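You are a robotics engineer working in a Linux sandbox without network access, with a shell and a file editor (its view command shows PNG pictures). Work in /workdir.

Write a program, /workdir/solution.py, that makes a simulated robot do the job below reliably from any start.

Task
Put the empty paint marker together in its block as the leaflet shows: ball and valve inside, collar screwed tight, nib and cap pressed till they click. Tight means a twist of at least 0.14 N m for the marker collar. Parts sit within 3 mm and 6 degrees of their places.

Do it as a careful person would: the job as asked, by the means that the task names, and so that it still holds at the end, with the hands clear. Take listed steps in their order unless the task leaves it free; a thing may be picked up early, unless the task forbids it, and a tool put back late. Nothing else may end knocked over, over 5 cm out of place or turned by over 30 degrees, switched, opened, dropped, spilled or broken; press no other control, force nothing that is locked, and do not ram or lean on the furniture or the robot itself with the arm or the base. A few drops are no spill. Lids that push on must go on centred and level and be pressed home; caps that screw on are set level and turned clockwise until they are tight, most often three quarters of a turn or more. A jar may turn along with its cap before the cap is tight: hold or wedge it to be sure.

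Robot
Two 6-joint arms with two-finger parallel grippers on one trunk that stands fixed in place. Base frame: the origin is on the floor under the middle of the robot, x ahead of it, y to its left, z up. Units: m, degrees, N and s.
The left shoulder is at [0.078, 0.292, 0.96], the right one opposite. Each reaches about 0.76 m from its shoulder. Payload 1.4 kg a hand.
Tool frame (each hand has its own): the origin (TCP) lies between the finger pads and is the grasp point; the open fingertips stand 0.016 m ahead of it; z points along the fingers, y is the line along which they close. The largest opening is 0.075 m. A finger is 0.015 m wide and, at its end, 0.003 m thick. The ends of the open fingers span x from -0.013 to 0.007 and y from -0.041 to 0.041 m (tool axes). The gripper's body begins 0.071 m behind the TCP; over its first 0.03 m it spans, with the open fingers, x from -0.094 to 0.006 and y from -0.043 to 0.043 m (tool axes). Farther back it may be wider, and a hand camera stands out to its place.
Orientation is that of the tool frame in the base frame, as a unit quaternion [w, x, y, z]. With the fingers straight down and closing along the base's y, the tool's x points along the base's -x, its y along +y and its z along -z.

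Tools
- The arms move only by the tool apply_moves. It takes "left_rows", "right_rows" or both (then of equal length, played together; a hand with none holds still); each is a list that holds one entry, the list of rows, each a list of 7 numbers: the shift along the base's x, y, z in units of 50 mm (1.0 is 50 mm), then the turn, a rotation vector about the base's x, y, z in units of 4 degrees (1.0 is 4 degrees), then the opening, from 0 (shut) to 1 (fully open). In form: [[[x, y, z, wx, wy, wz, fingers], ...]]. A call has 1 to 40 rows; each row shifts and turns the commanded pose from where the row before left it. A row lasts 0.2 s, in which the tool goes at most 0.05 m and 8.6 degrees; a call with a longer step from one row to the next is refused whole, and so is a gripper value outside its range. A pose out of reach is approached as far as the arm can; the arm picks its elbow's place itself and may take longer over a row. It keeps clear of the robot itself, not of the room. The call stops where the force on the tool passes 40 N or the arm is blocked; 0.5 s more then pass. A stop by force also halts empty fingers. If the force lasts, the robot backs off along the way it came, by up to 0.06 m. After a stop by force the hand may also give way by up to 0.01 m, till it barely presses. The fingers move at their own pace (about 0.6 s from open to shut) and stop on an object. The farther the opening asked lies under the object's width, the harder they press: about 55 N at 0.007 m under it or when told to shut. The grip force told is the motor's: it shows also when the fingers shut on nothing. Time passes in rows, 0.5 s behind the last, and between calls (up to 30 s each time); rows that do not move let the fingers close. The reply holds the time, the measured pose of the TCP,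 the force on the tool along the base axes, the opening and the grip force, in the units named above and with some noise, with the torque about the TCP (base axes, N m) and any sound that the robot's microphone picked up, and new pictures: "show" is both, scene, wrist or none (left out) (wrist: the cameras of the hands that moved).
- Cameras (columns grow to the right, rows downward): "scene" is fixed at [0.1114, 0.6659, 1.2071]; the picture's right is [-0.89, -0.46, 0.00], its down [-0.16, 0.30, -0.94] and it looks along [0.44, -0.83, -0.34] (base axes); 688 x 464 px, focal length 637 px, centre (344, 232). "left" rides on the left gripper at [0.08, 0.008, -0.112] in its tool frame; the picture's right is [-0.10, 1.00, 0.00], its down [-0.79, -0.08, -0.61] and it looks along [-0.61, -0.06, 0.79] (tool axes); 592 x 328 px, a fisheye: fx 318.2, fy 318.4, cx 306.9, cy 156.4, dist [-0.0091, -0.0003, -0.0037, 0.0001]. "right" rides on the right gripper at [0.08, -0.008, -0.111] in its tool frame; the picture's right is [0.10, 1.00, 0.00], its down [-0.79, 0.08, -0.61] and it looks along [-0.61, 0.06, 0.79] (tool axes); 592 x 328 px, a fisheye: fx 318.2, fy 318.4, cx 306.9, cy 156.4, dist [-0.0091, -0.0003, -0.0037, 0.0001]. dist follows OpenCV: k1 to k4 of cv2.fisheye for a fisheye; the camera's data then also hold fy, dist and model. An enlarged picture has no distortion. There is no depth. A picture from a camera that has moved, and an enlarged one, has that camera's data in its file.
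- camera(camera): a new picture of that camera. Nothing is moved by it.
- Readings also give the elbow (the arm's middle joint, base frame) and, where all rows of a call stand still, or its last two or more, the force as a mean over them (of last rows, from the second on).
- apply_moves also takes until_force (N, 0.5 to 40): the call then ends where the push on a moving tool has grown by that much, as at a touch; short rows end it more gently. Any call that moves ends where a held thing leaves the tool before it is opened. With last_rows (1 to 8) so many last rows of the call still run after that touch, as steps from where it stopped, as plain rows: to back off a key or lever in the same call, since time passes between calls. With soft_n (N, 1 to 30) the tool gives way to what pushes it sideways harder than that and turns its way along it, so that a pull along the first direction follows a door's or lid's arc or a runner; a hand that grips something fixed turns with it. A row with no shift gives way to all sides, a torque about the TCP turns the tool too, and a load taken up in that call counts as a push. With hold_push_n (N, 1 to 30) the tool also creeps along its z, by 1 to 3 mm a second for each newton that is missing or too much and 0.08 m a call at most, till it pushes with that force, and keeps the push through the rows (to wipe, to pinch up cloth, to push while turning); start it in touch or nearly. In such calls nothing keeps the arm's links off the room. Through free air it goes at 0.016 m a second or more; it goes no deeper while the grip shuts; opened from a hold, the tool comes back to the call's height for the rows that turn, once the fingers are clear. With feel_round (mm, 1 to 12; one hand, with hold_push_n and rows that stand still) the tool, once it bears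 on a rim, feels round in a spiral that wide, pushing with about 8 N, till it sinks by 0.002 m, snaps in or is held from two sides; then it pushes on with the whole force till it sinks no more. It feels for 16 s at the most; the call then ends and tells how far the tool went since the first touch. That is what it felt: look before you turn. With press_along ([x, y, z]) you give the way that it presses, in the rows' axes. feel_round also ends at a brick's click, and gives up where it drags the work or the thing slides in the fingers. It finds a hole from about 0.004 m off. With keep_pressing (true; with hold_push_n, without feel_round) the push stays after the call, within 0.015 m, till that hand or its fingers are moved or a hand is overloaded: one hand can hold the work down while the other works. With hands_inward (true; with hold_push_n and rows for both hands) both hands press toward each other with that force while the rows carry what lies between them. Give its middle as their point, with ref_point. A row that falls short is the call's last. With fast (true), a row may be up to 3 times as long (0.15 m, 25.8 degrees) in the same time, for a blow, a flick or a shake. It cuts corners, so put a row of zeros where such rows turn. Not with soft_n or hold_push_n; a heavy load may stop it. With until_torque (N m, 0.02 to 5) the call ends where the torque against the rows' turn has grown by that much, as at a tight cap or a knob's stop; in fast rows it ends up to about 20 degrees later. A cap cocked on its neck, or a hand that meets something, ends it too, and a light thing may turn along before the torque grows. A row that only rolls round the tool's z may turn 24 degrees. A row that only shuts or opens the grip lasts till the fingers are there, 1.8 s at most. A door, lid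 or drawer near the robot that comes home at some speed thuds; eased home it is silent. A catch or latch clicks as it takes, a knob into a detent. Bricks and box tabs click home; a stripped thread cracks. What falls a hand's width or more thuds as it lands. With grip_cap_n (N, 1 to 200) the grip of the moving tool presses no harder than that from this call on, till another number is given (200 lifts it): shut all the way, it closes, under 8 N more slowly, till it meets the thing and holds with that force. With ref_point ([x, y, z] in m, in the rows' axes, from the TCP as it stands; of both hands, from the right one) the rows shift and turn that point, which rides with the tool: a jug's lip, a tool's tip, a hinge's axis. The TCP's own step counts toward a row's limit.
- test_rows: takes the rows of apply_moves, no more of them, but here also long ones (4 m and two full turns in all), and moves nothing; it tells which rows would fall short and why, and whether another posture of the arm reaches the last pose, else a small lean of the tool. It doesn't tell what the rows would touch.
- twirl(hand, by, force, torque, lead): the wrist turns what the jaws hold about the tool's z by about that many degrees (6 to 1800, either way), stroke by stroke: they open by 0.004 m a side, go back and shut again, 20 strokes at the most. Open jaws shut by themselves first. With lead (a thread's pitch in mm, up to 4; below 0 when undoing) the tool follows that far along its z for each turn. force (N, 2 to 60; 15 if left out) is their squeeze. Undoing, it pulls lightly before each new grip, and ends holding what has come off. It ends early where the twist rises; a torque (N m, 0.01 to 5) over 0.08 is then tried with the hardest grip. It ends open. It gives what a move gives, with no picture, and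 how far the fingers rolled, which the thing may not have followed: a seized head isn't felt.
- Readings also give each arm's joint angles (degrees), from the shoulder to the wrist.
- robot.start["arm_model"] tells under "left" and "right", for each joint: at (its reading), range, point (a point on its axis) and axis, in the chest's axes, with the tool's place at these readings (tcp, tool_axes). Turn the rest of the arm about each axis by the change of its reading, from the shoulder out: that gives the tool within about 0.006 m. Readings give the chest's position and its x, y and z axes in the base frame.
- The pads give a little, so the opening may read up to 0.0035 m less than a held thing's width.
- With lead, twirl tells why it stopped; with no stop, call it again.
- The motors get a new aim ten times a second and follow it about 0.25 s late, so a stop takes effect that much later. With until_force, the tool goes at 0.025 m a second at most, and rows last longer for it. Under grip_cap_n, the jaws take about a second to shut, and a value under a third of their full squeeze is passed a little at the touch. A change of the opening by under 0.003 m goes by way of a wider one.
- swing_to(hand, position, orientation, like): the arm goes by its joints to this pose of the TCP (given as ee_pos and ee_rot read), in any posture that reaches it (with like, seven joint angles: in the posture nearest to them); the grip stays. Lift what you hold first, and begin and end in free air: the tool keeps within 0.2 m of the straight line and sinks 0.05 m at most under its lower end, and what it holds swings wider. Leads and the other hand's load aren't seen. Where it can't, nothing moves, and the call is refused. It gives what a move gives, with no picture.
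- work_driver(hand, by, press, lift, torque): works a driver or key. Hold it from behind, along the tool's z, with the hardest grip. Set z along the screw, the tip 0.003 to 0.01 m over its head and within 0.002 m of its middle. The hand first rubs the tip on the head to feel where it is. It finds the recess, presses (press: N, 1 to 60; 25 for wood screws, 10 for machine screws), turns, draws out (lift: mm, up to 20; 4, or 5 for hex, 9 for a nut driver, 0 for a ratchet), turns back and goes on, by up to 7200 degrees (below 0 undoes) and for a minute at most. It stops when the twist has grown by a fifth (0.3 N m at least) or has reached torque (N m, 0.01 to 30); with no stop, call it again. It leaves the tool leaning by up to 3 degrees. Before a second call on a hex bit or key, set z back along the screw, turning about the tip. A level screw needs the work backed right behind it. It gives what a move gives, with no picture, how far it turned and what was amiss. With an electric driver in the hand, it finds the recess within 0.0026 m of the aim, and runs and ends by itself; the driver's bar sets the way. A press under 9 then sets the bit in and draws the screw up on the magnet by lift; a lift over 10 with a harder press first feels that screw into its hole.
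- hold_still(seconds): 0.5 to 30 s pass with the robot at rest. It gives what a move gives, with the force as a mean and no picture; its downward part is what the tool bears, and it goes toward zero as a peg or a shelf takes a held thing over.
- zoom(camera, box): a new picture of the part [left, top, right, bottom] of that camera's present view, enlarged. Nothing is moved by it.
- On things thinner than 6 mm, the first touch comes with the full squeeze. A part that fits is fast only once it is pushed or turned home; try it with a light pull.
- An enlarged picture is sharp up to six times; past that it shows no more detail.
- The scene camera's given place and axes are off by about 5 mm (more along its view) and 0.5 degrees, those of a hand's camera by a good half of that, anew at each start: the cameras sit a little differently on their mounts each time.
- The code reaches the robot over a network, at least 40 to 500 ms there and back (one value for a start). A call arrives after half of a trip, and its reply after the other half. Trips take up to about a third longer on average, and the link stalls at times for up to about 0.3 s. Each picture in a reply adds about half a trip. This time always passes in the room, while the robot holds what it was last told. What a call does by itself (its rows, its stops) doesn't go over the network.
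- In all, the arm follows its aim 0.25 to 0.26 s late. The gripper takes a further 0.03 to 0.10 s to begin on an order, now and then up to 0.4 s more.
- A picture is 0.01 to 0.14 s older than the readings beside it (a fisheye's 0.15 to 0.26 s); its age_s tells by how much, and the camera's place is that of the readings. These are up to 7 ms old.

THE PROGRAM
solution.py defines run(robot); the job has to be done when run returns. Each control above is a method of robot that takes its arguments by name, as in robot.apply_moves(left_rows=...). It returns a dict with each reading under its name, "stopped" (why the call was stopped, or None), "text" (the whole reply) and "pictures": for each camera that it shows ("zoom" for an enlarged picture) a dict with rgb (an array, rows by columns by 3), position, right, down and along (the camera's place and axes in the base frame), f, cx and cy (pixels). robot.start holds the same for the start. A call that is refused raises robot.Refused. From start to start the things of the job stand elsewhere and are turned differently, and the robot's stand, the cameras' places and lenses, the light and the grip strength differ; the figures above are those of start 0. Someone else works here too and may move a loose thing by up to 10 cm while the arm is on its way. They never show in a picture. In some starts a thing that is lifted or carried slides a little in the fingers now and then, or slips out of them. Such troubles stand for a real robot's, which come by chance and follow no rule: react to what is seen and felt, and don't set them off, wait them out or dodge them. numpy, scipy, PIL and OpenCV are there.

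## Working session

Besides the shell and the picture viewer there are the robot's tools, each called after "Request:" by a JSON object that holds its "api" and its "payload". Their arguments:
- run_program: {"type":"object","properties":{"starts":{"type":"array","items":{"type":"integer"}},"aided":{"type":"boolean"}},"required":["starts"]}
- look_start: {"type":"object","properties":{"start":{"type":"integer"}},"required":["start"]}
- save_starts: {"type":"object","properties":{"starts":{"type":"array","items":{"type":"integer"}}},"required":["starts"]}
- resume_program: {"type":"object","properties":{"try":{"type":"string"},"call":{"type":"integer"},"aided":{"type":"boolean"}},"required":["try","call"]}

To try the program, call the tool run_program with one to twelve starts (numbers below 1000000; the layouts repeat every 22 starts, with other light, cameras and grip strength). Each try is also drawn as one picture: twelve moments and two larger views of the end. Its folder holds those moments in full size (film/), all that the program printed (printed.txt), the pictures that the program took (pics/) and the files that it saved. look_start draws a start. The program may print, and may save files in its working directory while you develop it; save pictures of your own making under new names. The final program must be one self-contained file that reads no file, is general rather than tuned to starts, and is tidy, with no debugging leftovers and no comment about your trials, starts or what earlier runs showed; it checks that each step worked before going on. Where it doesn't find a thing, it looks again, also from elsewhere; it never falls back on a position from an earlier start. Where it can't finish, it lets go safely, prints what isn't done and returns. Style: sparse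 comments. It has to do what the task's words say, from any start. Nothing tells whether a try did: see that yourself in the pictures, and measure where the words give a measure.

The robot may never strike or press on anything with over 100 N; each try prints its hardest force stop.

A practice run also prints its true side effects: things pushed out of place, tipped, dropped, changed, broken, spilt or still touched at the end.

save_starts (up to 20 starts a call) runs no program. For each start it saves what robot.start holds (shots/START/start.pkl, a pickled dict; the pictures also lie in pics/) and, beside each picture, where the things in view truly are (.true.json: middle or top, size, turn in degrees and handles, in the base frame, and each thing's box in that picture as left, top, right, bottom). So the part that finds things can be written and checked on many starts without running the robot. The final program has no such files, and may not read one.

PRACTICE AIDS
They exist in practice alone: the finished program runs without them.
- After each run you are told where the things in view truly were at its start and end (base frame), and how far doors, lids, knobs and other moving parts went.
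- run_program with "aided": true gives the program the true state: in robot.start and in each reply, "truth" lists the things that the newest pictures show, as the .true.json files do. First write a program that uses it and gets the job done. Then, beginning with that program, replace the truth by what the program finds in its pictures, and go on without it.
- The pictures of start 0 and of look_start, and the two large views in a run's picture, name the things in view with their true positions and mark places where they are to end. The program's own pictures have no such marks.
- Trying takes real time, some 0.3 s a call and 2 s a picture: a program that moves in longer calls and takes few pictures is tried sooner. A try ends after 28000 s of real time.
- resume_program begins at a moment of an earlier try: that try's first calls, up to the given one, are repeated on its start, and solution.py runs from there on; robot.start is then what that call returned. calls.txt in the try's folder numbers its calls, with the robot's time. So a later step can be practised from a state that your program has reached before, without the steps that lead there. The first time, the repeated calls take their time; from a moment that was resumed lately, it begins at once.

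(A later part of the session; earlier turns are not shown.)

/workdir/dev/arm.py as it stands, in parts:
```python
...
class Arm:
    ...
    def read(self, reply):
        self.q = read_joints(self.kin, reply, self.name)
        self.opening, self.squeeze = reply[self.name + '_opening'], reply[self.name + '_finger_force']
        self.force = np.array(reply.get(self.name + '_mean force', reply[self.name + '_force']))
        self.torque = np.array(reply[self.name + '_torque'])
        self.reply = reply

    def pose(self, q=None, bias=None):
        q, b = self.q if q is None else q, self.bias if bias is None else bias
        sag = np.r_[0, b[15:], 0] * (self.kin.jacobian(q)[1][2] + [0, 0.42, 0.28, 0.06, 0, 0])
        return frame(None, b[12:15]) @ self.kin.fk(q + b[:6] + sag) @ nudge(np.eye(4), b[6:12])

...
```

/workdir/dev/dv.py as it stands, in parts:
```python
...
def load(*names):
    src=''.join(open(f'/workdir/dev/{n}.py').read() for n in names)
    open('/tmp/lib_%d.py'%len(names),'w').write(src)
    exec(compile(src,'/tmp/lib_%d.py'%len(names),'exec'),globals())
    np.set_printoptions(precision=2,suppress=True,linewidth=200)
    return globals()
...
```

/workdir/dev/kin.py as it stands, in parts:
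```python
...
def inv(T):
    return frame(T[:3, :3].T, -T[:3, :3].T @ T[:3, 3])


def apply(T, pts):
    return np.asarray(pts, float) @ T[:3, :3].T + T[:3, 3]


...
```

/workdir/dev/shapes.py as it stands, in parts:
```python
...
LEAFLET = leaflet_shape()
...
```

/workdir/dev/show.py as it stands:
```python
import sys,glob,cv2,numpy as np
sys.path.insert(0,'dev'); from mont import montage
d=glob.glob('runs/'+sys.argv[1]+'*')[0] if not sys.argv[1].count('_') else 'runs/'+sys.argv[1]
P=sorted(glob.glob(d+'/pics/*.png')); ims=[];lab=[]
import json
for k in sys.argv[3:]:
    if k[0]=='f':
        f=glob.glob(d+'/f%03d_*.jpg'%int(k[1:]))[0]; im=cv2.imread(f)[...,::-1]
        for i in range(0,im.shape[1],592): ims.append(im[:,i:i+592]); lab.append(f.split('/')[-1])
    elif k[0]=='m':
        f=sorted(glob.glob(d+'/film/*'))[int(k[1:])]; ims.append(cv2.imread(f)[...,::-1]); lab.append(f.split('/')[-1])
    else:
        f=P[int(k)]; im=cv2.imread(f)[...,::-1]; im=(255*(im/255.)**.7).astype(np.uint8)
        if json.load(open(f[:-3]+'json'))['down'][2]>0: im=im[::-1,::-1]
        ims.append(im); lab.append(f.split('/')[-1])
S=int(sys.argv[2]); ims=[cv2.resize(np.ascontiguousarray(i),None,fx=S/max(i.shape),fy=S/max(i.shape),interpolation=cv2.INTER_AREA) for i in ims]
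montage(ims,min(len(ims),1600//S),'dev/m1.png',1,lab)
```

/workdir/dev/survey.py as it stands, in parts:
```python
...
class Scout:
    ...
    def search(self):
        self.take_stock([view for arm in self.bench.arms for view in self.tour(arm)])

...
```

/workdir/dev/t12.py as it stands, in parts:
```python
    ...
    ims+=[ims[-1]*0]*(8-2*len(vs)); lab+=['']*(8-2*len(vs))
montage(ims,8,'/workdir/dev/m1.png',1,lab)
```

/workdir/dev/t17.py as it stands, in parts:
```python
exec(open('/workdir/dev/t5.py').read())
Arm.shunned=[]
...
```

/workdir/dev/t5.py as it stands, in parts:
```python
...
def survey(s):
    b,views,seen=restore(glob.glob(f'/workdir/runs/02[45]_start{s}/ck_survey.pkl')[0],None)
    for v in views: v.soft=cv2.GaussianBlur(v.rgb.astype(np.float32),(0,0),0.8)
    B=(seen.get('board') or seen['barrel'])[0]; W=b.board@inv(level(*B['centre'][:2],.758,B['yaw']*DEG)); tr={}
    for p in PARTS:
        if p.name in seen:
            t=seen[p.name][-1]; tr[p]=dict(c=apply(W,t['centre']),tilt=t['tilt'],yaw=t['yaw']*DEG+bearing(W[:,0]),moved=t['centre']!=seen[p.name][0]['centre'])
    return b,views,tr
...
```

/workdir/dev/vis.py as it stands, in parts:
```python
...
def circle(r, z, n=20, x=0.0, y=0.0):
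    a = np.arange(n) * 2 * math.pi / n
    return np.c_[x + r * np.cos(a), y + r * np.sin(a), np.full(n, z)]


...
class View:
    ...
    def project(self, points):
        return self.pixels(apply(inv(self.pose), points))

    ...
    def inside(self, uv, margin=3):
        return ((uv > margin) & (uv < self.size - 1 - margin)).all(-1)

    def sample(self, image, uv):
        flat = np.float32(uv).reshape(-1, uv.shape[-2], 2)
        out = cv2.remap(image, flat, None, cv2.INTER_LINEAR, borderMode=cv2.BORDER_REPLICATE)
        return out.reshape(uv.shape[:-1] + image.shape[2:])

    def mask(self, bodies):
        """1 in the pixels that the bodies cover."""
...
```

```bash
cd /workdir && sed -n '/#### valve/,$p' runs/030_start2/log.txt | head -32 | cut -c1-260; echo; sed -n '/#### cap/,$p' runs/030_start5/log.txt | head -16 | cut -c1-260; grep -E "review cap|detected" runs/030_start5/log.txt | head -12 | cut -c1-400; grep -n -E "^(1[2-6][0-9])\b" runs/030_start2/calls.txt | cut -c1-60 | awk '{printf "%s; ",$0}' | cut -c1-1500
```

```text
#### valve cpu 19
CHECKPOINT 1put1 85
furniture [0.83 0.77] [0.83 0.79]
review cap 0.9093575626555191
review nib 0.8239311435232255
review valve 0.8113787295540347
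review collar 0.8396130895909417
reg left [0.92] [233.] [-1.57  1.48 -0.12 -0.7   2.27  4.35]
reg left [0.85] [202.] [ 0.78 -1.81 -0.18 -1.03 -1.97 -1.47]
inspect valve 2 [array([1.79, 0.84, 1.  ])]
cost 1.4530730301329573
pick valve right [-0.77 -0.   -0.64  0.03] (0.018963616139426633, 0.03496361613942663, array([-0.02, -0.02,  0.06]))
fit 5 recheck [-0.21  0.04 -0.03  0.07 -0.06  0.78] 0.7821151428460271 0
fit 6 recheck [3.96 6.19 0.13 0.02 0.09 0.54] 0.16748985091963398 0
TROUBLE the valve is no longer where it was ['attempt', 'install', 'g', 'put_in', 'fetch', 'pick', 'recheck']
CHECKPOINT 1put2 107
furniture [0.83 0.77] [0.83 0.79]
review cap 0.9103402361544061
review nib 0.818946982849844
review valve 0.1816655980778042
detected [('cap', np.float64(1.91), array([507.84, 182.17, 769.09]), 1), ('nib', np.float64(1.8), array([480.41,  99.54, 744.01]), 1), ('valve', np.float64(1.71), array([591.64,  91.98, 753.77]), 0), ('collar', np.float64(1.36), array([ 679.82, -158.31,  739.4
inspect valve 3 [array([1.79, 0.85, 0.14]), array([1.21, 0.27, 0.05])]
cost 7.098650987858769
pick valve left [ 0.76 -0.   -0.64  0.03] (0.019199999145949546, 0.03519999914594955, array([-0.01,  0.01,  0.06]))
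fit 7 recheck [-0.11  0.05  0.18 -0.08 -0.07 -0.03] 0.8756848979808911 0
fit 8 recheck [-0.12  0.21  0.08  0.06  0.06 -0.06] 0.884728039733684 0
gripped valve 0.0173 33.0
reg left [0.] [0.] [0. 0. 0. 0. 0. 0.]
REPLY 264.6 ['heard: thud, thud']
reg right [0.] [0.] [0. 0. 0. 0. 0. 0.]
reg right [0.] [0.] [0. 0. 0. 0. 0. 0.]
inspect valve 2 []

#### cap cpu 83
CHECKPOINT 4put1 537
furniture [0.87 0.84] [0.87 0.83]
review cap 0.8402935902824374
inspect cap 3 [array([ 1.73,  0.77, -0.  ]), array([1.67, 0.71, 0.03])]
cost inf
pick cap left [-0.72 -0.    0.7   0.  ] (0.02759999999956295, 0.04359999999956295, array([-0.02,  0.02,  0.06]))
reg left [0.59] [61.] [ 1.03  1.72  0.67 -1.86 -2.54  3.28]
reg left [0.93] [15.] [ 0.99  1.56  1.13 -0.47 -2.49  3.68]
fit 39 recheck [-0.64  1.    0.06  0.04  0.04  0.23] 0.7222336570584925 0
fit 40 recheck [-2.81  3.35  0.54  1.07  1.02 -0.13] 0.7080651720636959 0
gripped cap 0.0264 31.8
REPLY 991.4 ['heard: thud, thud, thud']
reg left [0.] [0.] [0. 0. 0. 0. 0. 0.]
reg left [0.] [0.] [0. 0. 0. 0. 0. 0.]
inspect cap 2 []
detected [('cap', np.float64(1.81), array([625.6 , -39.49, 757.  ]), 0), ('nib', np.float64(1.6), array([409.72,  14.48, 748.56]), 0), ('valve', np.float64(1.49), array([343.24, -66.62, 760.77]), 1), ('ball', np.float64(1.44), array([ 369.72, -198.37,  766.69]), 1), ('collar', np.float64(1.17), array([ 499.4 , -186.93,  756.16]), 0)]
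review cap 0.8395323768639196
review cap 0.8476139014245374
review cap 0.8392756394635174
review cap 0.8385989680424648
review cap 0.8402935902824374
detected []
detected []
detected []
detected []
detected []
detected []
120:120 173.7 s apply_moves; 121:121 173.7 s zoom; 122:122 173.9 s zoom; 123:123 174.0 s zoom; 124:124 178.0 s apply_moves; 125:125 178.2 s zoom; 126:126 178.3 s zoom; 127:127 178.4 s zoom; 128:128 183.1 s apply_moves; 129:129 188.9 s apply_moves; 130:130 189.0 s zoom; 131:131 189.1 s zoom; 132:132 189.2 s zoom; 133:133 193.2 s apply_moves; 134:134 193.3 s zoom; 135:135 193.4 s zoom; 136:136 193.5 s zoom; 137:137 196.7 s apply_moves; 138:138 196.8 s zoom; 139:139 196.9 s zoom; 140:140 197.0 s zoom; 141:141 202.4 s apply_moves; 142:142 202.4 s zoom; 143:143 202.6 s zoom; 144:144 202.7 s zoom; 145:145 209.0 s apply_moves; 146:146 209.1 s zoom; 147:147 209.2 s zoom; 148:148 209.3 s zoom; 149:149 225.9 s apply_moves; 150:150 225.9 s zoom; 151:151 226.1 s zoom; 152:152 229.2 s apply_moves; 153:153 229.2 s zoom; 154:154 229.4 s zoom; 155:155 233.8 s apply_moves; 156:156 233.8 s zoom; 157:157 234.0 s zoom; 158:158 238.1 s apply_moves; 159:159 238.2 s zoom; 160:160 238.3 s zoom; 161:161 240.9 s apply_moves; 162:162 241.0 s zoom; 163:163 241.1 s zoom; 164:164 243.6 s apply_moves; 165:165 244.6 s apply_moves; 166:166 246.8 s apply_moves; 167:167 247.7 s apply_moves; 168:168 249.9 s apply_moves; 169:169 252.3 s apply_moves; 
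```

View /workdir/runs/030_start2/film.png

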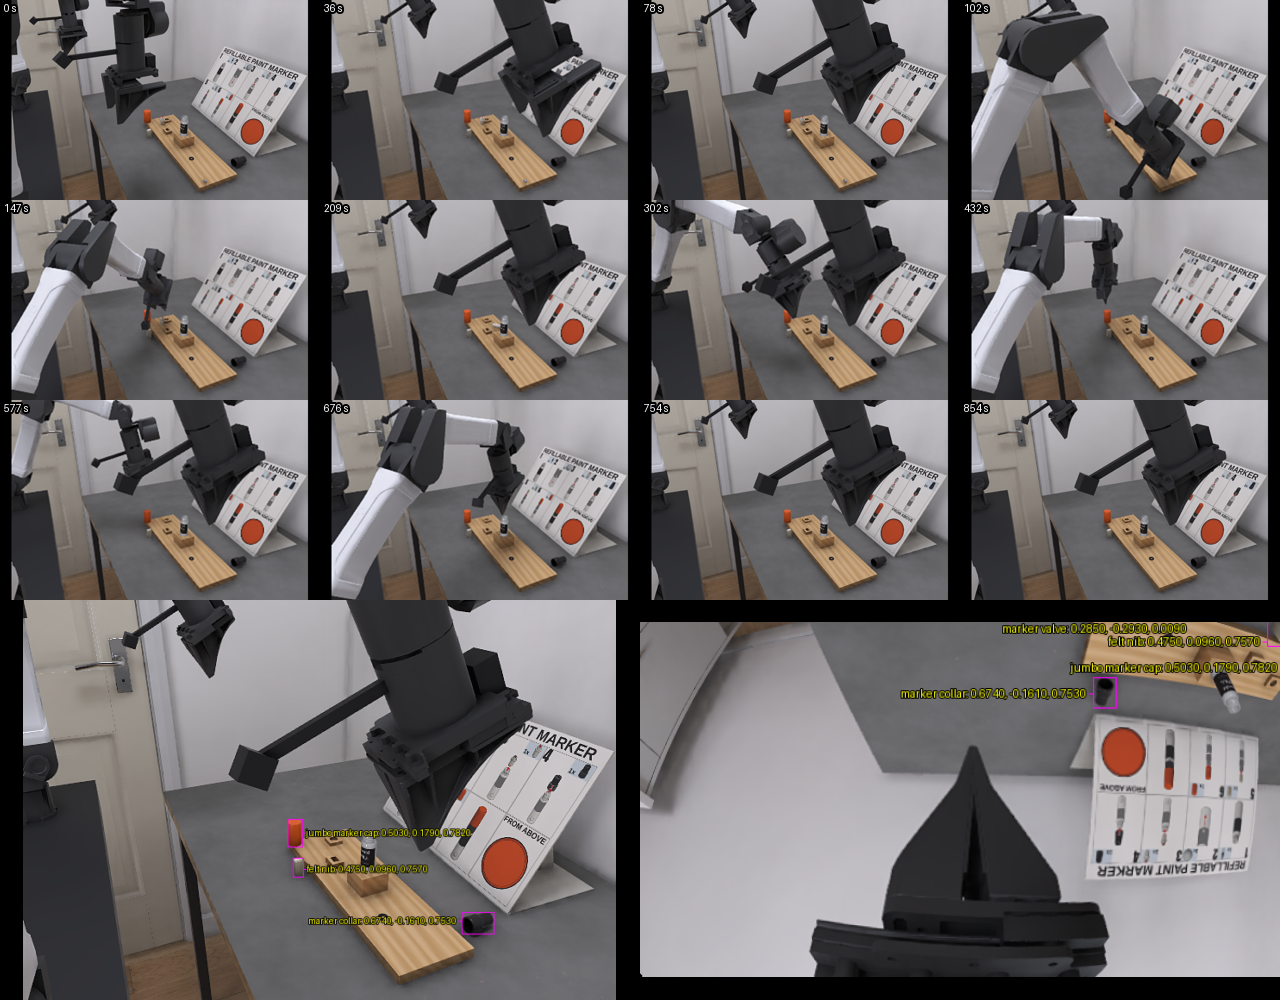

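```bash
cd /workdir && cat > dev/t18.py <<'E'
exec(open('/workdir/dev/t5.py').read())
ims=[]
for s in range(22):
    try: b,views,tr=survey(s)
    except Exception as e:
        try: b,views,tr=survey(s+22)
        except Exception: continue
    g=np.stack(np.meshgrid(np.arange(-.6,.6,.005),np.arange(.4,-.4,-.005),[-.018]),-1)[:,:,0]
    acc=[]
    for v in views:
        uv=v.project(apply(b.board,g)); m=1-v.sample(v.mask([(sh,v.pose@T) for sh,T,_ in v.screens]+[(LEAFLET,b.leaflet)]),uv)
        c=v.sample(v.soft,uv); c[(m<.9)|~v.inside(uv)|(apply(inv(v.pose)@b.board,g)[...,2]<.02)]=np.nan; acc.append(c)
    im=np.nan_to_num(np.nanmedian(acc,0)).astype(np.uint8).copy()
    cv2.rectangle(im,(120-52,80-28),(120+52,80+28),(0,255,0),1); cv2.putText(im,str(s),(3,15),0,.5,(255,255,0),1)
    for x,y in itertools.product(np.arange(0.28, 0.5, 0.04), np.arange(-0.24, 0.25, 0.04)):
        p=apply(inv(b.board),(x,y,0)); cv2.circle(im,(int(120+p[0]/.005),int(80-p[1]/.005)),0,(255,0,0),-1)
    ims.append(im)
while len(ims)%6: ims.append(ims[0]*0)
cv2.imwrite('/workdir/dev/m1.png',np.vstack([np.hstack(ims[i:i+6]) for i in range(0,len(ims),6)])[...,::-1])
E
rm dev/m1.png; python -W ignore dev/t18.py
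```

```text
(no output)
```

View /workdir/dev/m1.png

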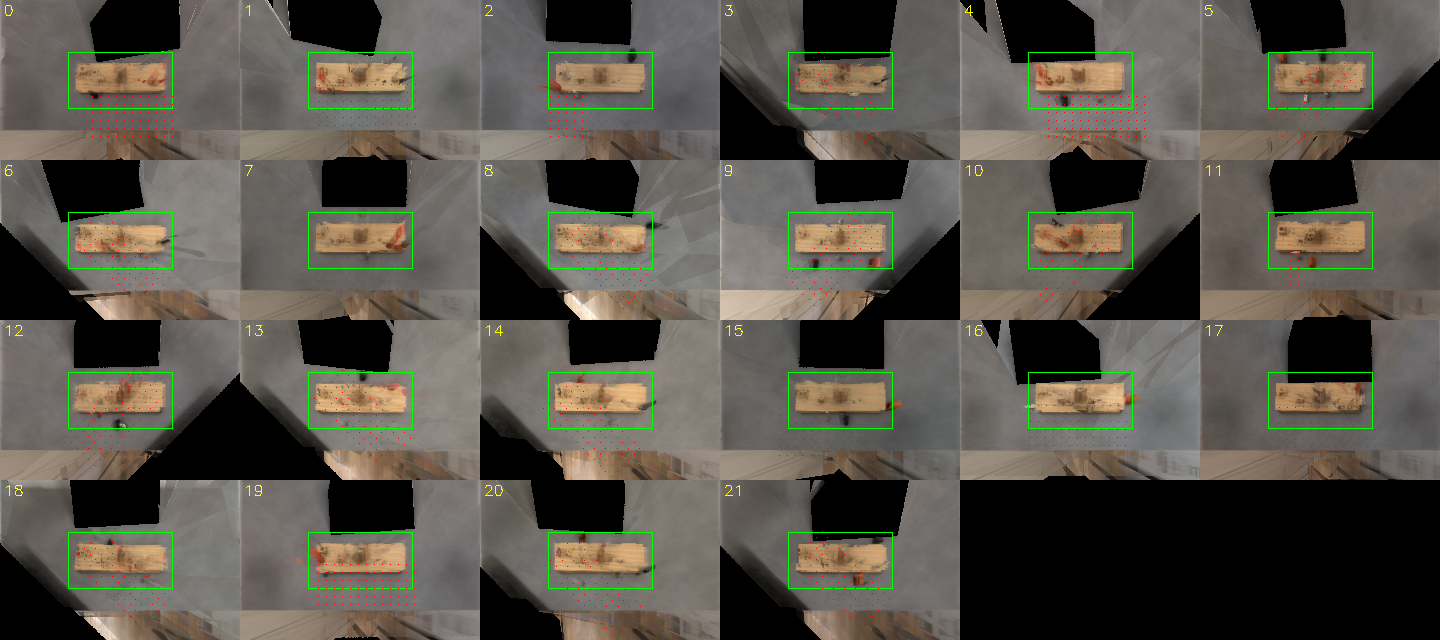

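```bash
cd /workdir && grep -v ^reg runs/030_start8/log.txt | sed -n 3,8p | cut -c1-260; echo;  sed -n '/#### collar/,$p' runs/030_start9/log.txt | grep -v -E "^(review|reg)" | head -50 | cut -c1-170; rm dev/m1.png; python dev/show.py 030_start8 400 f1 f2
```

```text
detected [('cap', np.float64(1.86), array([509.98, -60.83, 778.92]), 1), ('nib', np.float64(1.79), array([390.1 , 106.31, 772.19]), 1), ('valve', np.float64(1.74), array([463.83,  58.34, 772.12]), 1), ('collar', np.float64(1.38), array([662.84, -42.24, 749.8 ]
inspect ball 2 [array([1.38, 0.75, 1.  ])]
cost 2.6511161711714104
pick ball left [-0.17  0.   -0.98  0.02] (0.010759658408751687, 0.026759658408751687, array([-0.  , -0.  ,  0.06]))
fit 1 recheck [0. 0. 0. 0. 0. 0.] 0.0 0
TROUBLE the ball is no longer where it was ['attempt', 'install', 'g', 'put_in', 'fetch', 'pick', 'recheck']

#### collar cpu 43
CHECKPOINT 2put1 220
furniture [0.87 0.8 ] [0.88 0.8 ]
inspect collar 3 [array([ 1.3 ,  0.79, -0.11])]
cost 3.982229707394683
pick collar left [ 0.71 -0.   -0.71  0.04] (0.022599999582514654, 0.03859999958251466, array([-0.02,  0.02,  0.06]))
fit 13 recheck [ 0.26 -0.65 -0.16 -0.04 -0.04 -0.46] 0.8389387389054357 0
fit 14 recheck [ 0.24  0.12  0.31 -0.2  -0.18  0.23] 0.8619096629499187 0
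gripped collar 0.0205 32.1
watch [-0.01  0.14  0.25  2.31 -3.09 -0.  ] [0.87 0.64 0.77] [True, True, True]
fit 15 collar [-0.44 -0.18 -0.04  1.23 -0.01 -0.  ] [0.69 0.63 0.72] [ 79.  60. 131.]
settled 12 [-0.03 -0.26  0.99  4.26 -3.65  6.25]
watch [ 0.08  0.14  0.22  1.01 -3.41 -0.  ] [0.79 0.72 0.71] [True, True, True]
fit 16 collar [ 0.03 -0.33  0.23 -0.71 -1.39 -0.2 ] [0.34 0.77 0.82] [ 91.  55. 132.]
aimed [0.69 0.06 0.83]
lower 0 [-1.34 -1.33 -0.29] [0. 0.] [-0.8  3.4 -1.1]
lower 0 [-1.69 -1.42 -0.36] [0. 0.] [-1.7  4.7 -0.4]
lower 1 [-0.61  0.8   0.93] [1.18 0.99] [-1.4  5.4 -0.5]
lower 2 [-0.29  1.42  0.55] [1.61 0.43] [-0.9  4.  -0.1]
lower 3 [-0.35  1.1  -0.14] [ 1.82 -0.56] [ 0.2 -0.4  1.4]
lower 4 [ 0.05  1.18 -0.08] [ 1.78 -1.38] [-0.1 -0.7  0. ]
lower 5 [-0.05 -0.98 -0.14] [ 2.08 -2.42] [-2.1  3.3 -1.2]
lower 6 [ 0.39 -0.28  0.07] [ 1.99 -1.26] [ 0.5 -1.6  1.2]
lower 7 [0.16 0.9  0.22] [ 1.46 -1.56] [ 0.4 -2.   2.2]
lower 8 [ 1.16 -0.59  0.04] [ 1.93 -1.98] [ 0.4 -0.1  0.4]
lower 9 [-0.22  0.71  0.18] [ 0.48 -1.3 ] [-0.1  0.4  0.4]
lower 10 [ 0.13 -1.19 -0.07] [ 0.95 -2.47] [ 0.8  0.  -0.5]
lower 11 [0.94 1.14 0.1 ] [ 1.1  -0.89] [-0.4  0.2  0.6]
lower 12 [-0.36  0.75  0.13] [-0.29 -2.11] [-0.6  1.6  1.1]
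lower 13 [-0.84 -0.97 -0.25] [ 0.82 -2.82] [0.1 1.1 0.3]
watch [-0.24  0.28  0.11  3.37 -2.23  0.  ] [0.91 0.64 0.76] [True, True, True]
fit 17 collar [ 0.07  0.58 -0.03  0.85  1.37  0.32] [0.71 0.65 0.72] [ 80.  53. 133.]
settled 23 [ 0.72 -1.86 -1.21 11.21 -8.22 17.66]
TROUBLE the left hand does not get to its place ['attempt', 'install', 'g', 'put_in', 'aim', 'settle']
CHECKPOINT 2put2 331
furniture [0.84 0.8 ] [0.88 0.8 ]
detected [('cap', np.float64(1.89), array([ 228.63, -108.69,  752.6 ]), 0), ('nib', np.float64(1.65), array([353.12, -15.62, 755.66]), 1), ('collar', np.float64(0.99), ar
inspect collar 3 [array([0.72, 0.4 , 0.05]), array([ 0.71,  0.29, -0.12]), array([0.57, 0.23, 1.  ])]
detected [('cap', np.float64(1.88), array([ 228.59, -108.86,  752.36]), 0), ('nib', np.float64(1.7), array([352.94, -15.75, 755.49]), 1), ('collar', np.float64(0.89), arr
inspect collar 3 [array([ 0.72,  0.26, -0.14]), array([ 0.61,  0.2 , -0.05]), array([0.57, 0.21, 1.  ])]
detected [('cap', np.float64(1.86), array([ 228.3 , -108.69,  752.7 ]), 0), ('nib', np.float64(1.74), array([353.11, -15.35, 755.66]), 1), ('collar', np.float64(0.9), arr
inspect collar 3 [array([ 0.74,  0.32, -0.02]), array([ 0.73,  0.27, -0.12])]
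TROUBLE the collar was not found ['attempt', 'install', 'g', 'put_in', 'fetch', 'locate']
CHECKPOINT 2put3 474
furniture [0.85 0.8 ] [0.88 0.8 ]
detected [('cap', np.float64(1.88), array([ 228.63, -108.81,  752.5 ]), 0), ('nib', np.float64(1.67), array([353.17, -15.36, 755.59]), 1)]
detected [('cap', np.float64(1.88), array([ 228.59, -108.76,  752.36]), 0), ('nib', np.float64(1.71), array([352.98, -15.67, 755.5 ]), 1), ('collar', np.float64(0.63), ar
inspect collar 2 [array([0.53, 0.23, 1.  ]), array([ 0.53,  0.29, -0.16]), array([ 0.51,  0.23, -0.07])]
detected [('cap', np.float64(1.86), array([ 228.42, -108.54,  752.72]), 0), ('nib', np.float64(1.74), array([353.1 , -15.34, 755.6 ]), 1), ('collar', np.float64(0.72), ar
inspect collar 0 []
```

View /workdir/dev/m1.png

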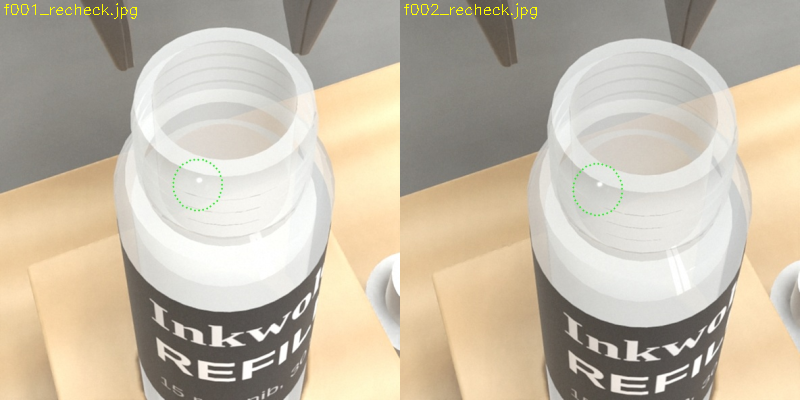

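```bash
cd /workdir && rm dev/m1.png; python dev/show.py 030_start9 450 f16 f17; python - <<'E'
import pickle,numpy as np
np.set_printoptions(precision=2,suppress=True,linewidth=200)
S=pickle.load(open('runs/030_start9/sent.pkl','rb'))
C=[l.split() for l in open('runs/030_start9/calls.txt') if 'apply_moves' in l]
print(len(S),len(C))
for c,s in zip(C,S):
    if 262<int(c[0])<331 and (int(c[0])%3==0 or int(c[0])>318): print(c[0],s[0],np.degrees(s[1]),np.degrees(s[2]-s[1]),s[3])
E
```

```text
346 346
264 left [  65.09   48.89   70.3    47.89  135.79 -103.29] [ 0.06  0.14 -0.18 -0.46  0.21  0.46] [0.3 1.1 0.7]
267 left [  65.05   48.78   70.22   47.62  135.42 -103.31] [-0.02  0.07 -0.07 -0.28  0.17 -0.02] [-1.2  4.4 -0.3]
270 left [  65.01   48.75   70.08   47.91  135.7  -103.29] [ 0.02  0.12 -0.18 -0.57  0.02  0.17] [-0.2 -0.4 -0.9]
276 left [  64.69   49.69   68.03   50.53  135.09 -102.79] [ 0.11  0.83 -1.07  0.12  0.19  0.36] [-0.8  3.4 -1.1]
279 left [  64.7    50.34   66.63   51.21  135.07 -102.73] [ 0.27  0.79 -0.48 -0.11  0.23  0.54] [-0.9  4.  -0.1]
282 left [  64.98   49.79   68.2    50.11  135.69 -101.9 ] [ 0.16  0.82 -0.83  0.5  -0.37 -0.06] [-2.1  3.3 -1.2]
285 left [  65.11   50.23   67.35   50.93  135.78 -102.3 ] [-0.02  0.44 -0.2  -0.25 -0.66  0.3 ] [ 0.4 -0.1  0.4]
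288 left [  65.01   50.43   66.96   50.83  135.71 -102.39] [-0.05  0.42  0.05 -0.21 -0.61  0.2 ] [-0.4  0.2  0.6]
291 left [  64.76   49.86   65.2    54.02  134.82 -102.71] [ 0.05  0.12 -0.07 -0.7   0.26  0.32] [ 0.5 -2.4 -0.2]
297 left [  65.     49.11   69.66   48.22  136.1  -102.89] [ 0.1   0.35 -0.76  0.35 -0.12  0.25] [-0.3 -1.1 -0.4]
300 left [  64.97   48.52   69.64   48.52  135.5  -102.98] [ 0.02  0.71 -0.39 -0.31  0.06  0.09] [ 0.4 -0.6 -0.6]
303 left [  64.93   48.9    69.72   48.51  135.28 -103.11] [ 0.03  0.75 -0.4  -0.18 -0.05  0.2 ] [ 0.   0.2 -0.5]
306 left [  64.9    49.6    69.88   48.08  135.38 -103.18] [ 0.1  -0.7  -0.44  0.36 -0.06  0.18] [ 1.4 -3.7 -0.7]
309 left [  64.8    49.3    70.25   47.75  135.09 -103.38] [ 0.08 -0.75 -0.6   0.58 -0.17  0.22] [-0.1 -2.3 -1.2]
312 left [  64.98   49.52   70.15   47.72  135.19 -103.08] [ 0.02 -1.19 -0.32  0.41 -0.25 -0.3 ] [ 0.1  0.5 -1.4]
315 left [  64.91   47.26   70.17   48.78  135.03 -103.9 ] [-0.    1.62 -0.4  -1.01 -0.03  0.88] [-0.9  3.7  1.4]
318 left [  64.83   47.92   71.51   47.    135.1  -103.51] [ 0.01  0.01 -1.68  1.18 -0.07  0.18] [ 2.4 -5.3 -0.7]
319 left [  64.81   46.52   72.21   46.79  135.   -104.  ] [ 0.04  1.45 -1.07 -0.01  0.13  0.66] [ 0.2 -2.5  1.3]
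320 left [  64.81   47.08   72.31   46.2   135.01 -104.38] [ 0.03  0.3  -0.47 -0.75  0.01  0.21] [ 0.  -1.  -0.9]
321 left [  64.71   47.9    72.38   45.69  135.02 -104.42] [ 0.12 -0.73 -0.44  0.2   0.02  0.2 ] [ 1.7 -3.9 -1.2]
322 left [  64.71   47.88   72.38   45.69  135.02 -104.39] [ 0.12 -0.72 -0.44  0.2   0.02  0.18] [ 1.01 -3.72 -0.8 ]
323 left [  64.7    45.22   69.75   50.63  134.98 -104.49] [ 0.03  0.8  -1.3   0.24  0.06  0.26] [-0.2  1.  -1.3]
324 left [ 23.71  15.28 145.92 -31.8   73.1  -15.68] [ 0.13 -0.81 -0.2  -0.83  0.1   0.16] [ 0.1  0.5 -1.3]
326 left [ 25.9   29.59 140.93 -42.59  75.1  -14.02] [ 0.05 -0.19  0.18 -0.79 -0.3  -0.11] [-0.3 -0.4 -1.4]
327 left [ 25.97  32.64 140.29 -48.01  74.31 -14.01] [ 0.18  0.67  0.11  1.39  0.58 -0.02] [ 1.3 -1.1  1.2]
328 left [ 25.78  32.59 140.26 -47.99  74.2  -14.09] [ 0.23  0.25 -0.29 -0.28  0.08  0.19] [-0.9  0.4  0.1]
329 left [ 25.82  32.59 140.25 -47.99  74.2  -14.08] [ 0.2   0.25 -0.28 -0.28  0.09  0.18] [ 0.25  0.04 -0.16]
330 left [ 23.21  13.19 145.19 -33.71  71.89 -15.8 ] [ 0.43  1.1   0.02 -0.84  0.54  0.39] [-0.2 -0.1  1.3]
```

View /workdir/dev/m1.png

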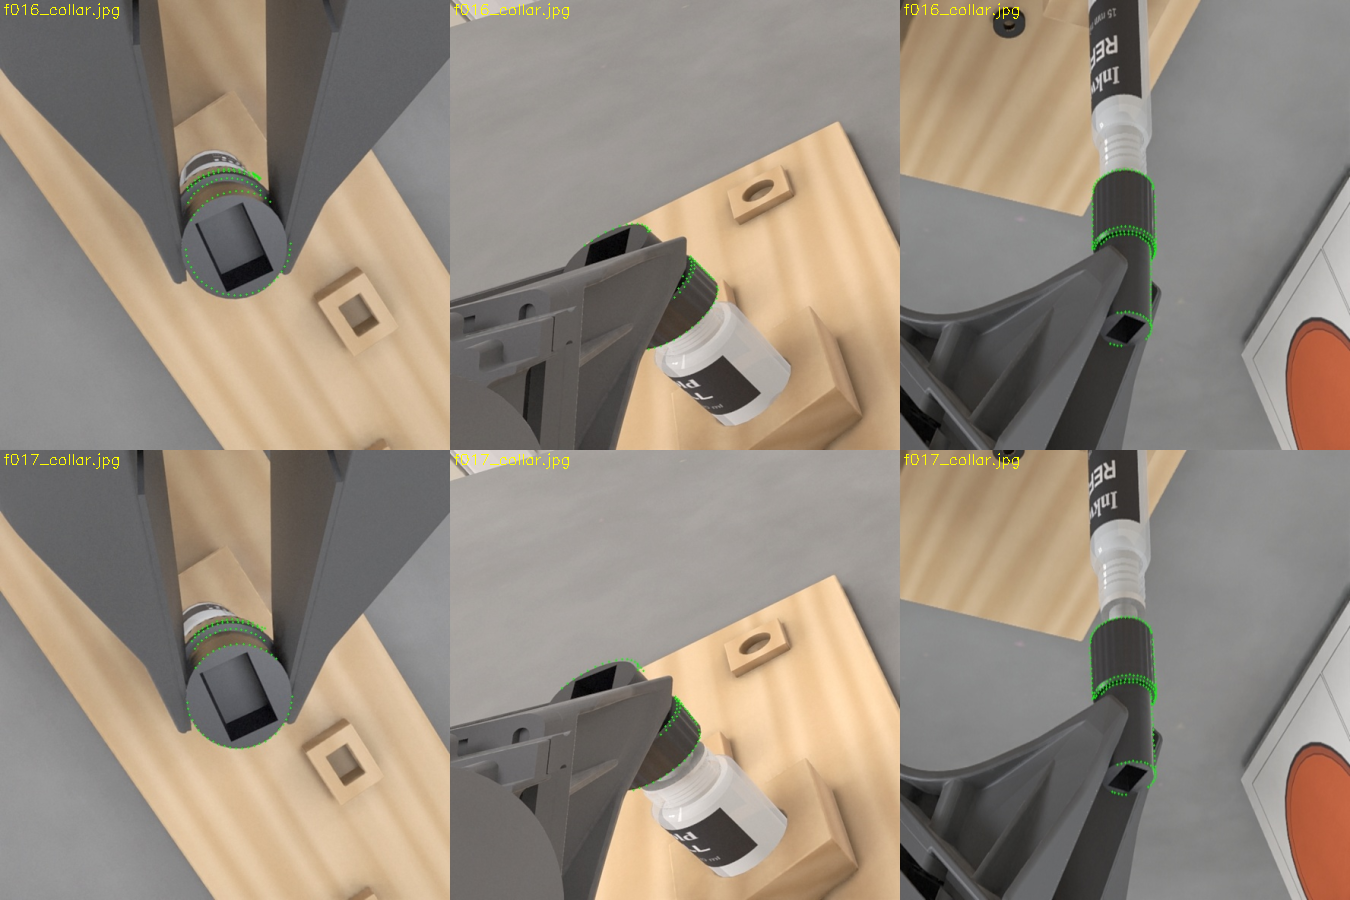

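```bash
cd /workdir && cat > dev/low.py <<'E'
import re,glob,sys,numpy as np
for d in sorted(sum([glob.glob(f'runs/{r}_*') for r in sys.argv[1:]],[])):
    part=None; line=''
    for l in open(d+'/log.txt'):
        if l.startswith('pick'): part=l.split()[1]
        v=lambda: np.array(re.search(r'\[(.*?)\]',l)[1].split(),float)
        if l.startswith('aimed'):
            if 'L' in line: print(line); line=''
            line=(line or f'{d[5:]:12s}{part:7s}')+f'A{np.hypot(*v()[:2]):.1f}/{v()[2]:.1f} '; n=0; done=False
        elif l.startswith('lower'):
            if not done: line+=f'L{np.hypot(*v()[:2]):.1f}/{v()[2]:.1f} '
            done=v()[2]<-4; last=v()[2]
        elif l.startswith(('seated','TROUBLE','peek','####')) and line:
            if part!='ball': print(line[:230],f'end {last:.0f}',l.split()[2][:4] if l.startswith('seated') else l[:40].strip())
            line=''
E
python dev/low.py 027 030; sed -n '/CHECKPOINT 2scr1/,/CHECKPOINT 3put2/p' runs/030_start11/log.txt | grep -v -E "^(review|fit|lower)" | cut -c1-130 | head -40
```

```text
027_start0  valve  A0.9/2.0 L0.8/-3.0 L0.2/-5.2  end -13 0.08
027_start0  collar A1.1/2.3 L1.0/-1.5 L0.3/-3.4 L0.6/-7.8  end -8 7.31
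027_start0  nib    A1.1/2.2 A0.6/2.8 L1.9/-0.1 L2.0/-0.6 L2.0/-0.1 L0.9/-0.3 L0.7/-0.5 L3.3/-2.9 L0.7/-4.8  end -11 1.32
027_start0  cap    A0.6/2.8 L1.6/-4.2  end -21 1.48
027_start10 valve  A0.6/3.0 L0.7/1.5 L1.7/-7.4  end -13 0.12
027_start10 collar A0.7/2.1 L2.4/0.3 L2.7/0.2 L1.6/-0.1 L0.5/-0.3 L1.3/-6.2  end -8 7.20
027_start10 nib    A0.5/2.7 L0.6/-0.0 L0.1/-2.2 L0.8/-5.6  end -11 1.15
027_start10 cap    A0.3/1.8 L0.1/-2.0 L0.3/-4.5  end -23 0.77
027_start16 valve  A0.9/3.1 L0.7/1.8 L0.3/0.1 L0.9/-2.7 L1.3/-2.8 L1.4/-5.9  end -11 0.03
027_start16 collar A0.4/1.9 L0.2/-0.8 L0.8/-4.4  end -8 7.27
027_start16 nib    A0.6/3.0 L1.0/0.5 L0.6/-1.8 L0.9/-3.5 L1.0/-6.1  end -12 1.33
027_start16 cap    A0.5/2.1 L0.5/-0.9 L0.4/-4.0  end -16 0.91
027_start5  valve  A2.1/3.3 A0.8/1.1 L1.0/-0.7 L0.5/-4.0 L0.5/-7.1  end -12 0.08
027_start5  collar A0.5/2.7 L0.7/0.2 L1.2/-0.3 L1.6/-0.3 L0.4/-0.1 L1.2/-2.1 L0.4/-6.5  end -8 7.09
030_start1  valve  A2.0/2.6 A0.8/2.3 L0.9/-1.7 L0.2/-7.3  end -14 0.04
030_start1  collar A0.5/2.0 L2.3/0.3 L3.9/0.6 L1.8/-0.0 L1.5/-0.3 L2.3/-0.2 L2.0/-0.3 L0.6/-0.3 L2.0/-0.6 L1.8/-1.9 L1.9/-2.3 L0.7/-2.0 L1.1/-2.1 L0.9/-2.2 L1.0/-2.5 L3.1/-2.5 L3.1/-7.6  end -8 7.28
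030_start1  nib    A2.4/1.8 A0.1/1.5 L2.0/-0.9 L2.5/-4.1  end -14 1.29
030_start1  cap    A1.7/1.0 A0.2/1.3 L1.9/-3.1 L4.1/-10.3  end -22 1.41
030_start11 valve  A0.5/1.9 L0.8/-1.6 L0.2/-4.9  end -13 0.07
030_start11 collar A0.3/2.9 L1.2/-1.0 L0.9/-1.9 L2.0/-1.7 L1.2/-1.9 L0.6/-2.0 L0.6/-2.1 L1.7/-2.0 L1.6/-1.9 L1.8/-1.6 L0.8/-1.8 L0.6/-1.7 L0.6/-1.8 L0.4/-1.9 L0.6/-1.8 L0.8/-1.8 L0.8/-1.9 L0.8/-2.0 L0.6/-1.9 L0.5/-2.0 
030_start11 collar A2.1/2.3 A0.7/2.1 L1.7/-0.2 L0.6/-5.7  end -7 7.06
030_start11 nib    A0.6/1.1 L1.5/-3.7 L0.5/-8.3  end -13 TROUBLE the nib did not go in ['attempt'
030_start3  valve  A0.5/1.8 L0.8/-1.1 L0.4/-3.6 L0.9/-6.2  end -12 0.06
030_start3  collar A0.6/3.0 L0.6/0.5 L2.3/0.3 L1.2/0.2 L1.2/-0.1 L2.8/-1.4 L2.0/-1.6 L1.9/-1.5 L2.6/-6.7  end -8 7.33
030_start3  nib    A0.5/3.0 L0.6/2.3 L1.2/0.1 L1.9/-6.1  end -12 1.24
030_start3  cap    A1.8/1.7 A0.7/1.7 L1.0/-3.3 L0.9/-8.1  end -22 1.30
030_start4  valve  A0.3/2.1 L3.5/1.3 L0.7/-2.7 L1.6/-8.4  end -13 0.00
030_start4  collar A1.0/2.3 L0.9/0.7 L0.5/-0.7 L1.1/-1.6 L0.5/-1.4 L0.4/-1.3 L0.4/-1.2 L1.4/-1.1 L0.3/-1.4 L0.9/-1.4 L1.5/-1.1 L1.3/-3.8 L0.4/-7.5  end -7 7.22
030_start4  nib    A1.6/0.8 A0.1/2.3 L0.5/-0.5 L0.7/-4.2  end -12 1.25
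030_start4  cap    A1.4/1.6 A0.7/1.8 L1.6/0.2 L2.9/-0.0 L1.5/0.0 L0.9/0.0 L0.4/-0.2 L0.4/-0.3 L0.7/-0.3 L0.8/-0.2 L3.5/-4.9  end -19 1.21
030_start5  valve  A0.5/1.2 L0.8/-4.0  end -14 0.08
030_start5  collar A1.4/1.2 A0.4/-1.1 L1.0/-2.7 L1.3/-7.3  end -7 7.01
030_start5  nib    A2.1/1.7 A0.9/2.3 A0.4/2.7 L2.9/0.0 L4.2/-0.0 L1.6/0.1 L1.5/0.1 L0.5/-0.0 L2.1/-5.4  end -12 1.24
030_start6  valve  A0.7/2.4 L0.8/0.5 L0.6/-3.6 L0.5/-7.8  end -12 0.10
030_start6  collar A0.8/2.2 L0.7/-1.7 L0.4/-2.7 L0.3/-6.8  end -8 7.26
030_start6  nib    A1.1/1.4 A0.2/3.1 L0.5/-1.5 L0.9/-4.4  end -14 1.21
030_start6  cap    A1.2/2.0 A0.5/2.0 L0.4/-0.2 L0.8/-1.5 L0.5/-6.7  end -16 1.33
030_start7  valve  A0.8/1.1 L1.3/0.9 L0.8/-1.2 L0.7/-6.1  end -12 0.10
030_start7  collar A0.4/3.0 L1.7/0.1 L0.7/-3.5 L0.1/-7.3  end -7 7.16
030_start7  nib    A0.9/1.5 A1.4/1.2 A0.9/-2.6 A0.5/4.7 L1.9/1.5 L1.6/-0.6 L1.1/-0.6 L3.3/-0.8 L1.2/-0.8 L1.2/-0.9 L1.0/-0.9 L1.3/-4.9  end -13 1.30
030_start7  cap    A0.7/1.6 L0.2/-0.7 L0.4/-2.2 L0.8/-10.1  end -16 1.50
030_start9  valve  A3.2/2.3 A0.7/2.4 L0.3/-1.5 L1.0/-5.2  end -11 0.10
030_start9  collar A0.7/0.8 L1.9/-0.3 L2.2/-0.4 L1.0/0.9 L1.4/0.6 L1.2/-0.1 L1.2/-0.1 L1.0/-0.1 L0.5/0.1 L0.9/0.2 L1.3/0.0 L0.7/0.2 L1.2/-0.1 L1.5/0.1 L0.8/0.1 L1.3/-0.2  end -0 TROUBLE the left hand does not get to it
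CHECKPOINT 2scr1 231
furniture [0.88 0.83] [0.88 0.83]
twist cost 3.49105663418655
settled 9 [-0.2   0.12 -1.24 13.51 -1.16  1.52]
reg right [0.] [0.] [0. 0. 0. 0. 0. 0.]
reg right [0.] [0.] [0. 0. 0. 0. 0. 0.]
watch [0. 0. 0. 0. 0. 0.] [0.] [False]
seated collar 8.485172312622899 [  5.72  -0.29 -14.85   0.08]
idle [0.08 0.08 0.04 0.05 0.07 0.08 0.07 0.06 0.05 0.07]
reg right [0.] [0.] [0. 0. 0. 0. 0. 0.]
reg right [0.] [0.] [0. 0. 0. 0. 0. 0.]
watch [ 0.25  0.03  3.53  1.54 11.23  0.  ] [0.59] [False]
seated collar 3.644509200443874 [ -9.43  -0.29 -22.78  -0.32]
end 0.05
reg right [0.] [0.] [0. 0. 0. 0. 0. 0.]
reg right [0.] [0.] [0. 0. 0. 0. 0. 0.]
watch [  0.42   0.11   1.42 -17.07  28.25  -0.  ] [0.58] [False]
seated collar 6.06188885166345 [ 17.66   0.17 -37.35  -0.61]
end 0.09
reg right [0.] [0.] [0. 0. 0. 0. 0. 0.]
reg right [0.] [0.] [0. 0. 0. 0. 0. 0.]
watch [  0.55   0.2    3.37 -19.29  38.28   0.  ] [0.45] [False]
seated collar 2.604528343975926 [ 14.23   0.18 -47.67  -0.59]
end 0.08
reg right [0.] [0.] [0. 0. 0. 0. 0. 0.]
reg right [0.] [0.] [0. 0. 0. 0. 0. 0.]
watch [  0.28   0.13   0.76 -16.01  38.83   0.  ] [0.34] [False]
seated collar 4.633390751660555 [ 16.91  -0.31 -51.    -0.74]
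end 0.08
reg right [0.] [0.] [0. 0. 0. 0. 0. 0.]
reg right [0.] [0.] [0. 0. 0. 0. 0. 0.]
watch [ 0.42  0.1   0.77 -8.46 42.67  0.  ] [0.32] [False]
seated collar 3.7596103809869055 [  4.94  -0.63 -57.93  -0.85]
end 0.05
reg right [0.] [0.] [0. 0. 0. 0. 0. 0.]
reg right [0.] [0.] [0. 0. 0. 0. 0. 0.]
watch [  0.43   0.11   1.06 -12.45  45.31   0.  ] [0.32] [False]
seated collar 3.24439645572891 [ 10.65  -0.66 -58.38  -0.86]
end 0.1
reg right [0.] [0.] [0. 0. 0. 0. 0. 0.]
```

```bash
cd /workdir && sed -n '/CHECKPOINT 2scr1/,/CHECKPOINT 3put2/p' runs/030_start11/log.txt | grep -v -E "^(review|lower|reg right \[0.\])" | tail -n +30 | cut -c1-130 | grep -E "^(watch|reg None|TROUBLE|furn|CHECK|fit.*nib|twist c)" | head -40; grep -m2 -A3 "twist cost" runs/030_start11/log.txt >/dev/null; n=$(sed -n '/CHECKPOINT 2scr1/,$p' runs/030_start11/log.txt | grep -m1 ^fit | cut -d' ' -f2); rm dev/m1.png; python dev/show.py 030_start11 400 f$n f$((n+1)) f$((n+3)) f$((n+7)) m5 m6 m7 m8
```

```text
watch [ 0.44  0.09  1.15 -7.71 41.4   0.  ] [0.33] [False]
watch [  0.33   0.1    0.05 -12.57  42.05   0.  ] [0.36] [False]
watch [  0.5    0.12   0.87 -12.55  49.79   0.  ] [0.32] [False]
watch [  0.52   0.13   1.25 -13.28  52.89  -0.  ] [0.33] [False]
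watch [  0.19   0.08   0.36 -11.5   32.79   0.  ] [0.23] [False]
TROUBLE the collar is not seen in the marker ['attempt', 'install', 'g', 'screw', 'height']
CHECKPOINT 2put2 363
reg None [0.27] [18.] [ 0.01 -0.02  0.01 -0.05  0.1   0.05]
watch [  0.21   0.15   0.03 -21.78  32.47  -0.  ] [0.25] [False, True]
CHECKPOINT 2scr2 367
furniture [0.88 0.83] [0.88 0.83]
twist cost 3.5948752964583246
watch [  0.24   0.1    3.94 -14.74  35.8    0.  ] [0.38] [False]
watch [  1.77   0.09  -0.95 -54.54  27.45  -0.  ] [0.71 0.54] [False]
CHECKPOINT 3put1 404
furniture [0.87 0.82] [0.88 0.83]
watch [ 0.12 -0.58 -0.13 -4.94  4.07  0.  ] [0.82 0.82] [True]
reg None [0.] [0.] [0. 0. 0. 0. 0. 0.]
watch [-0.3   0.12 -0.49 -3.49  4.55 -0.  ] [0.74 0.81 0.   0.46 0.   0.27] [True, True, True]
fit 36 nib [ 1.18 -0.91 -0.63  0.45  0.22  0.41] [0.71 0.76 0.09] [75. 83. 55.]
reg None [0.] [0.] [0. 0. 0. 0. 0. 0.]
watch [-0.5   0.2   0.07 -5.64  5.04  0.  ] [0.8  0.79 0.9  0.4  0.14 0.25] [True, True, True]
fit 37 nib [-0.4   0.13  0.09  0.03  0.42 -0.1 ] [0.79 0.83 0.15] [78. 89. 57.]
reg None [0.] [0.] [0. 0. 0. 0. 0. 0.]
watch [ 0.06  0.5  -0.67  0.6   7.02  0.  ] [0.78 0.73 0.78 0.58 0.17 0.25] [True, True, True]
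fit 38 nib [-0.13  0.21  1.19  0.29  0.11 -0.  ] [0.73 0.68 0.05] [95. 85. 72.]
TROUBLE the nib did not go in ['attempt', 'install', 'g', 'put_in']
CHECKPOINT 3put2 458
```

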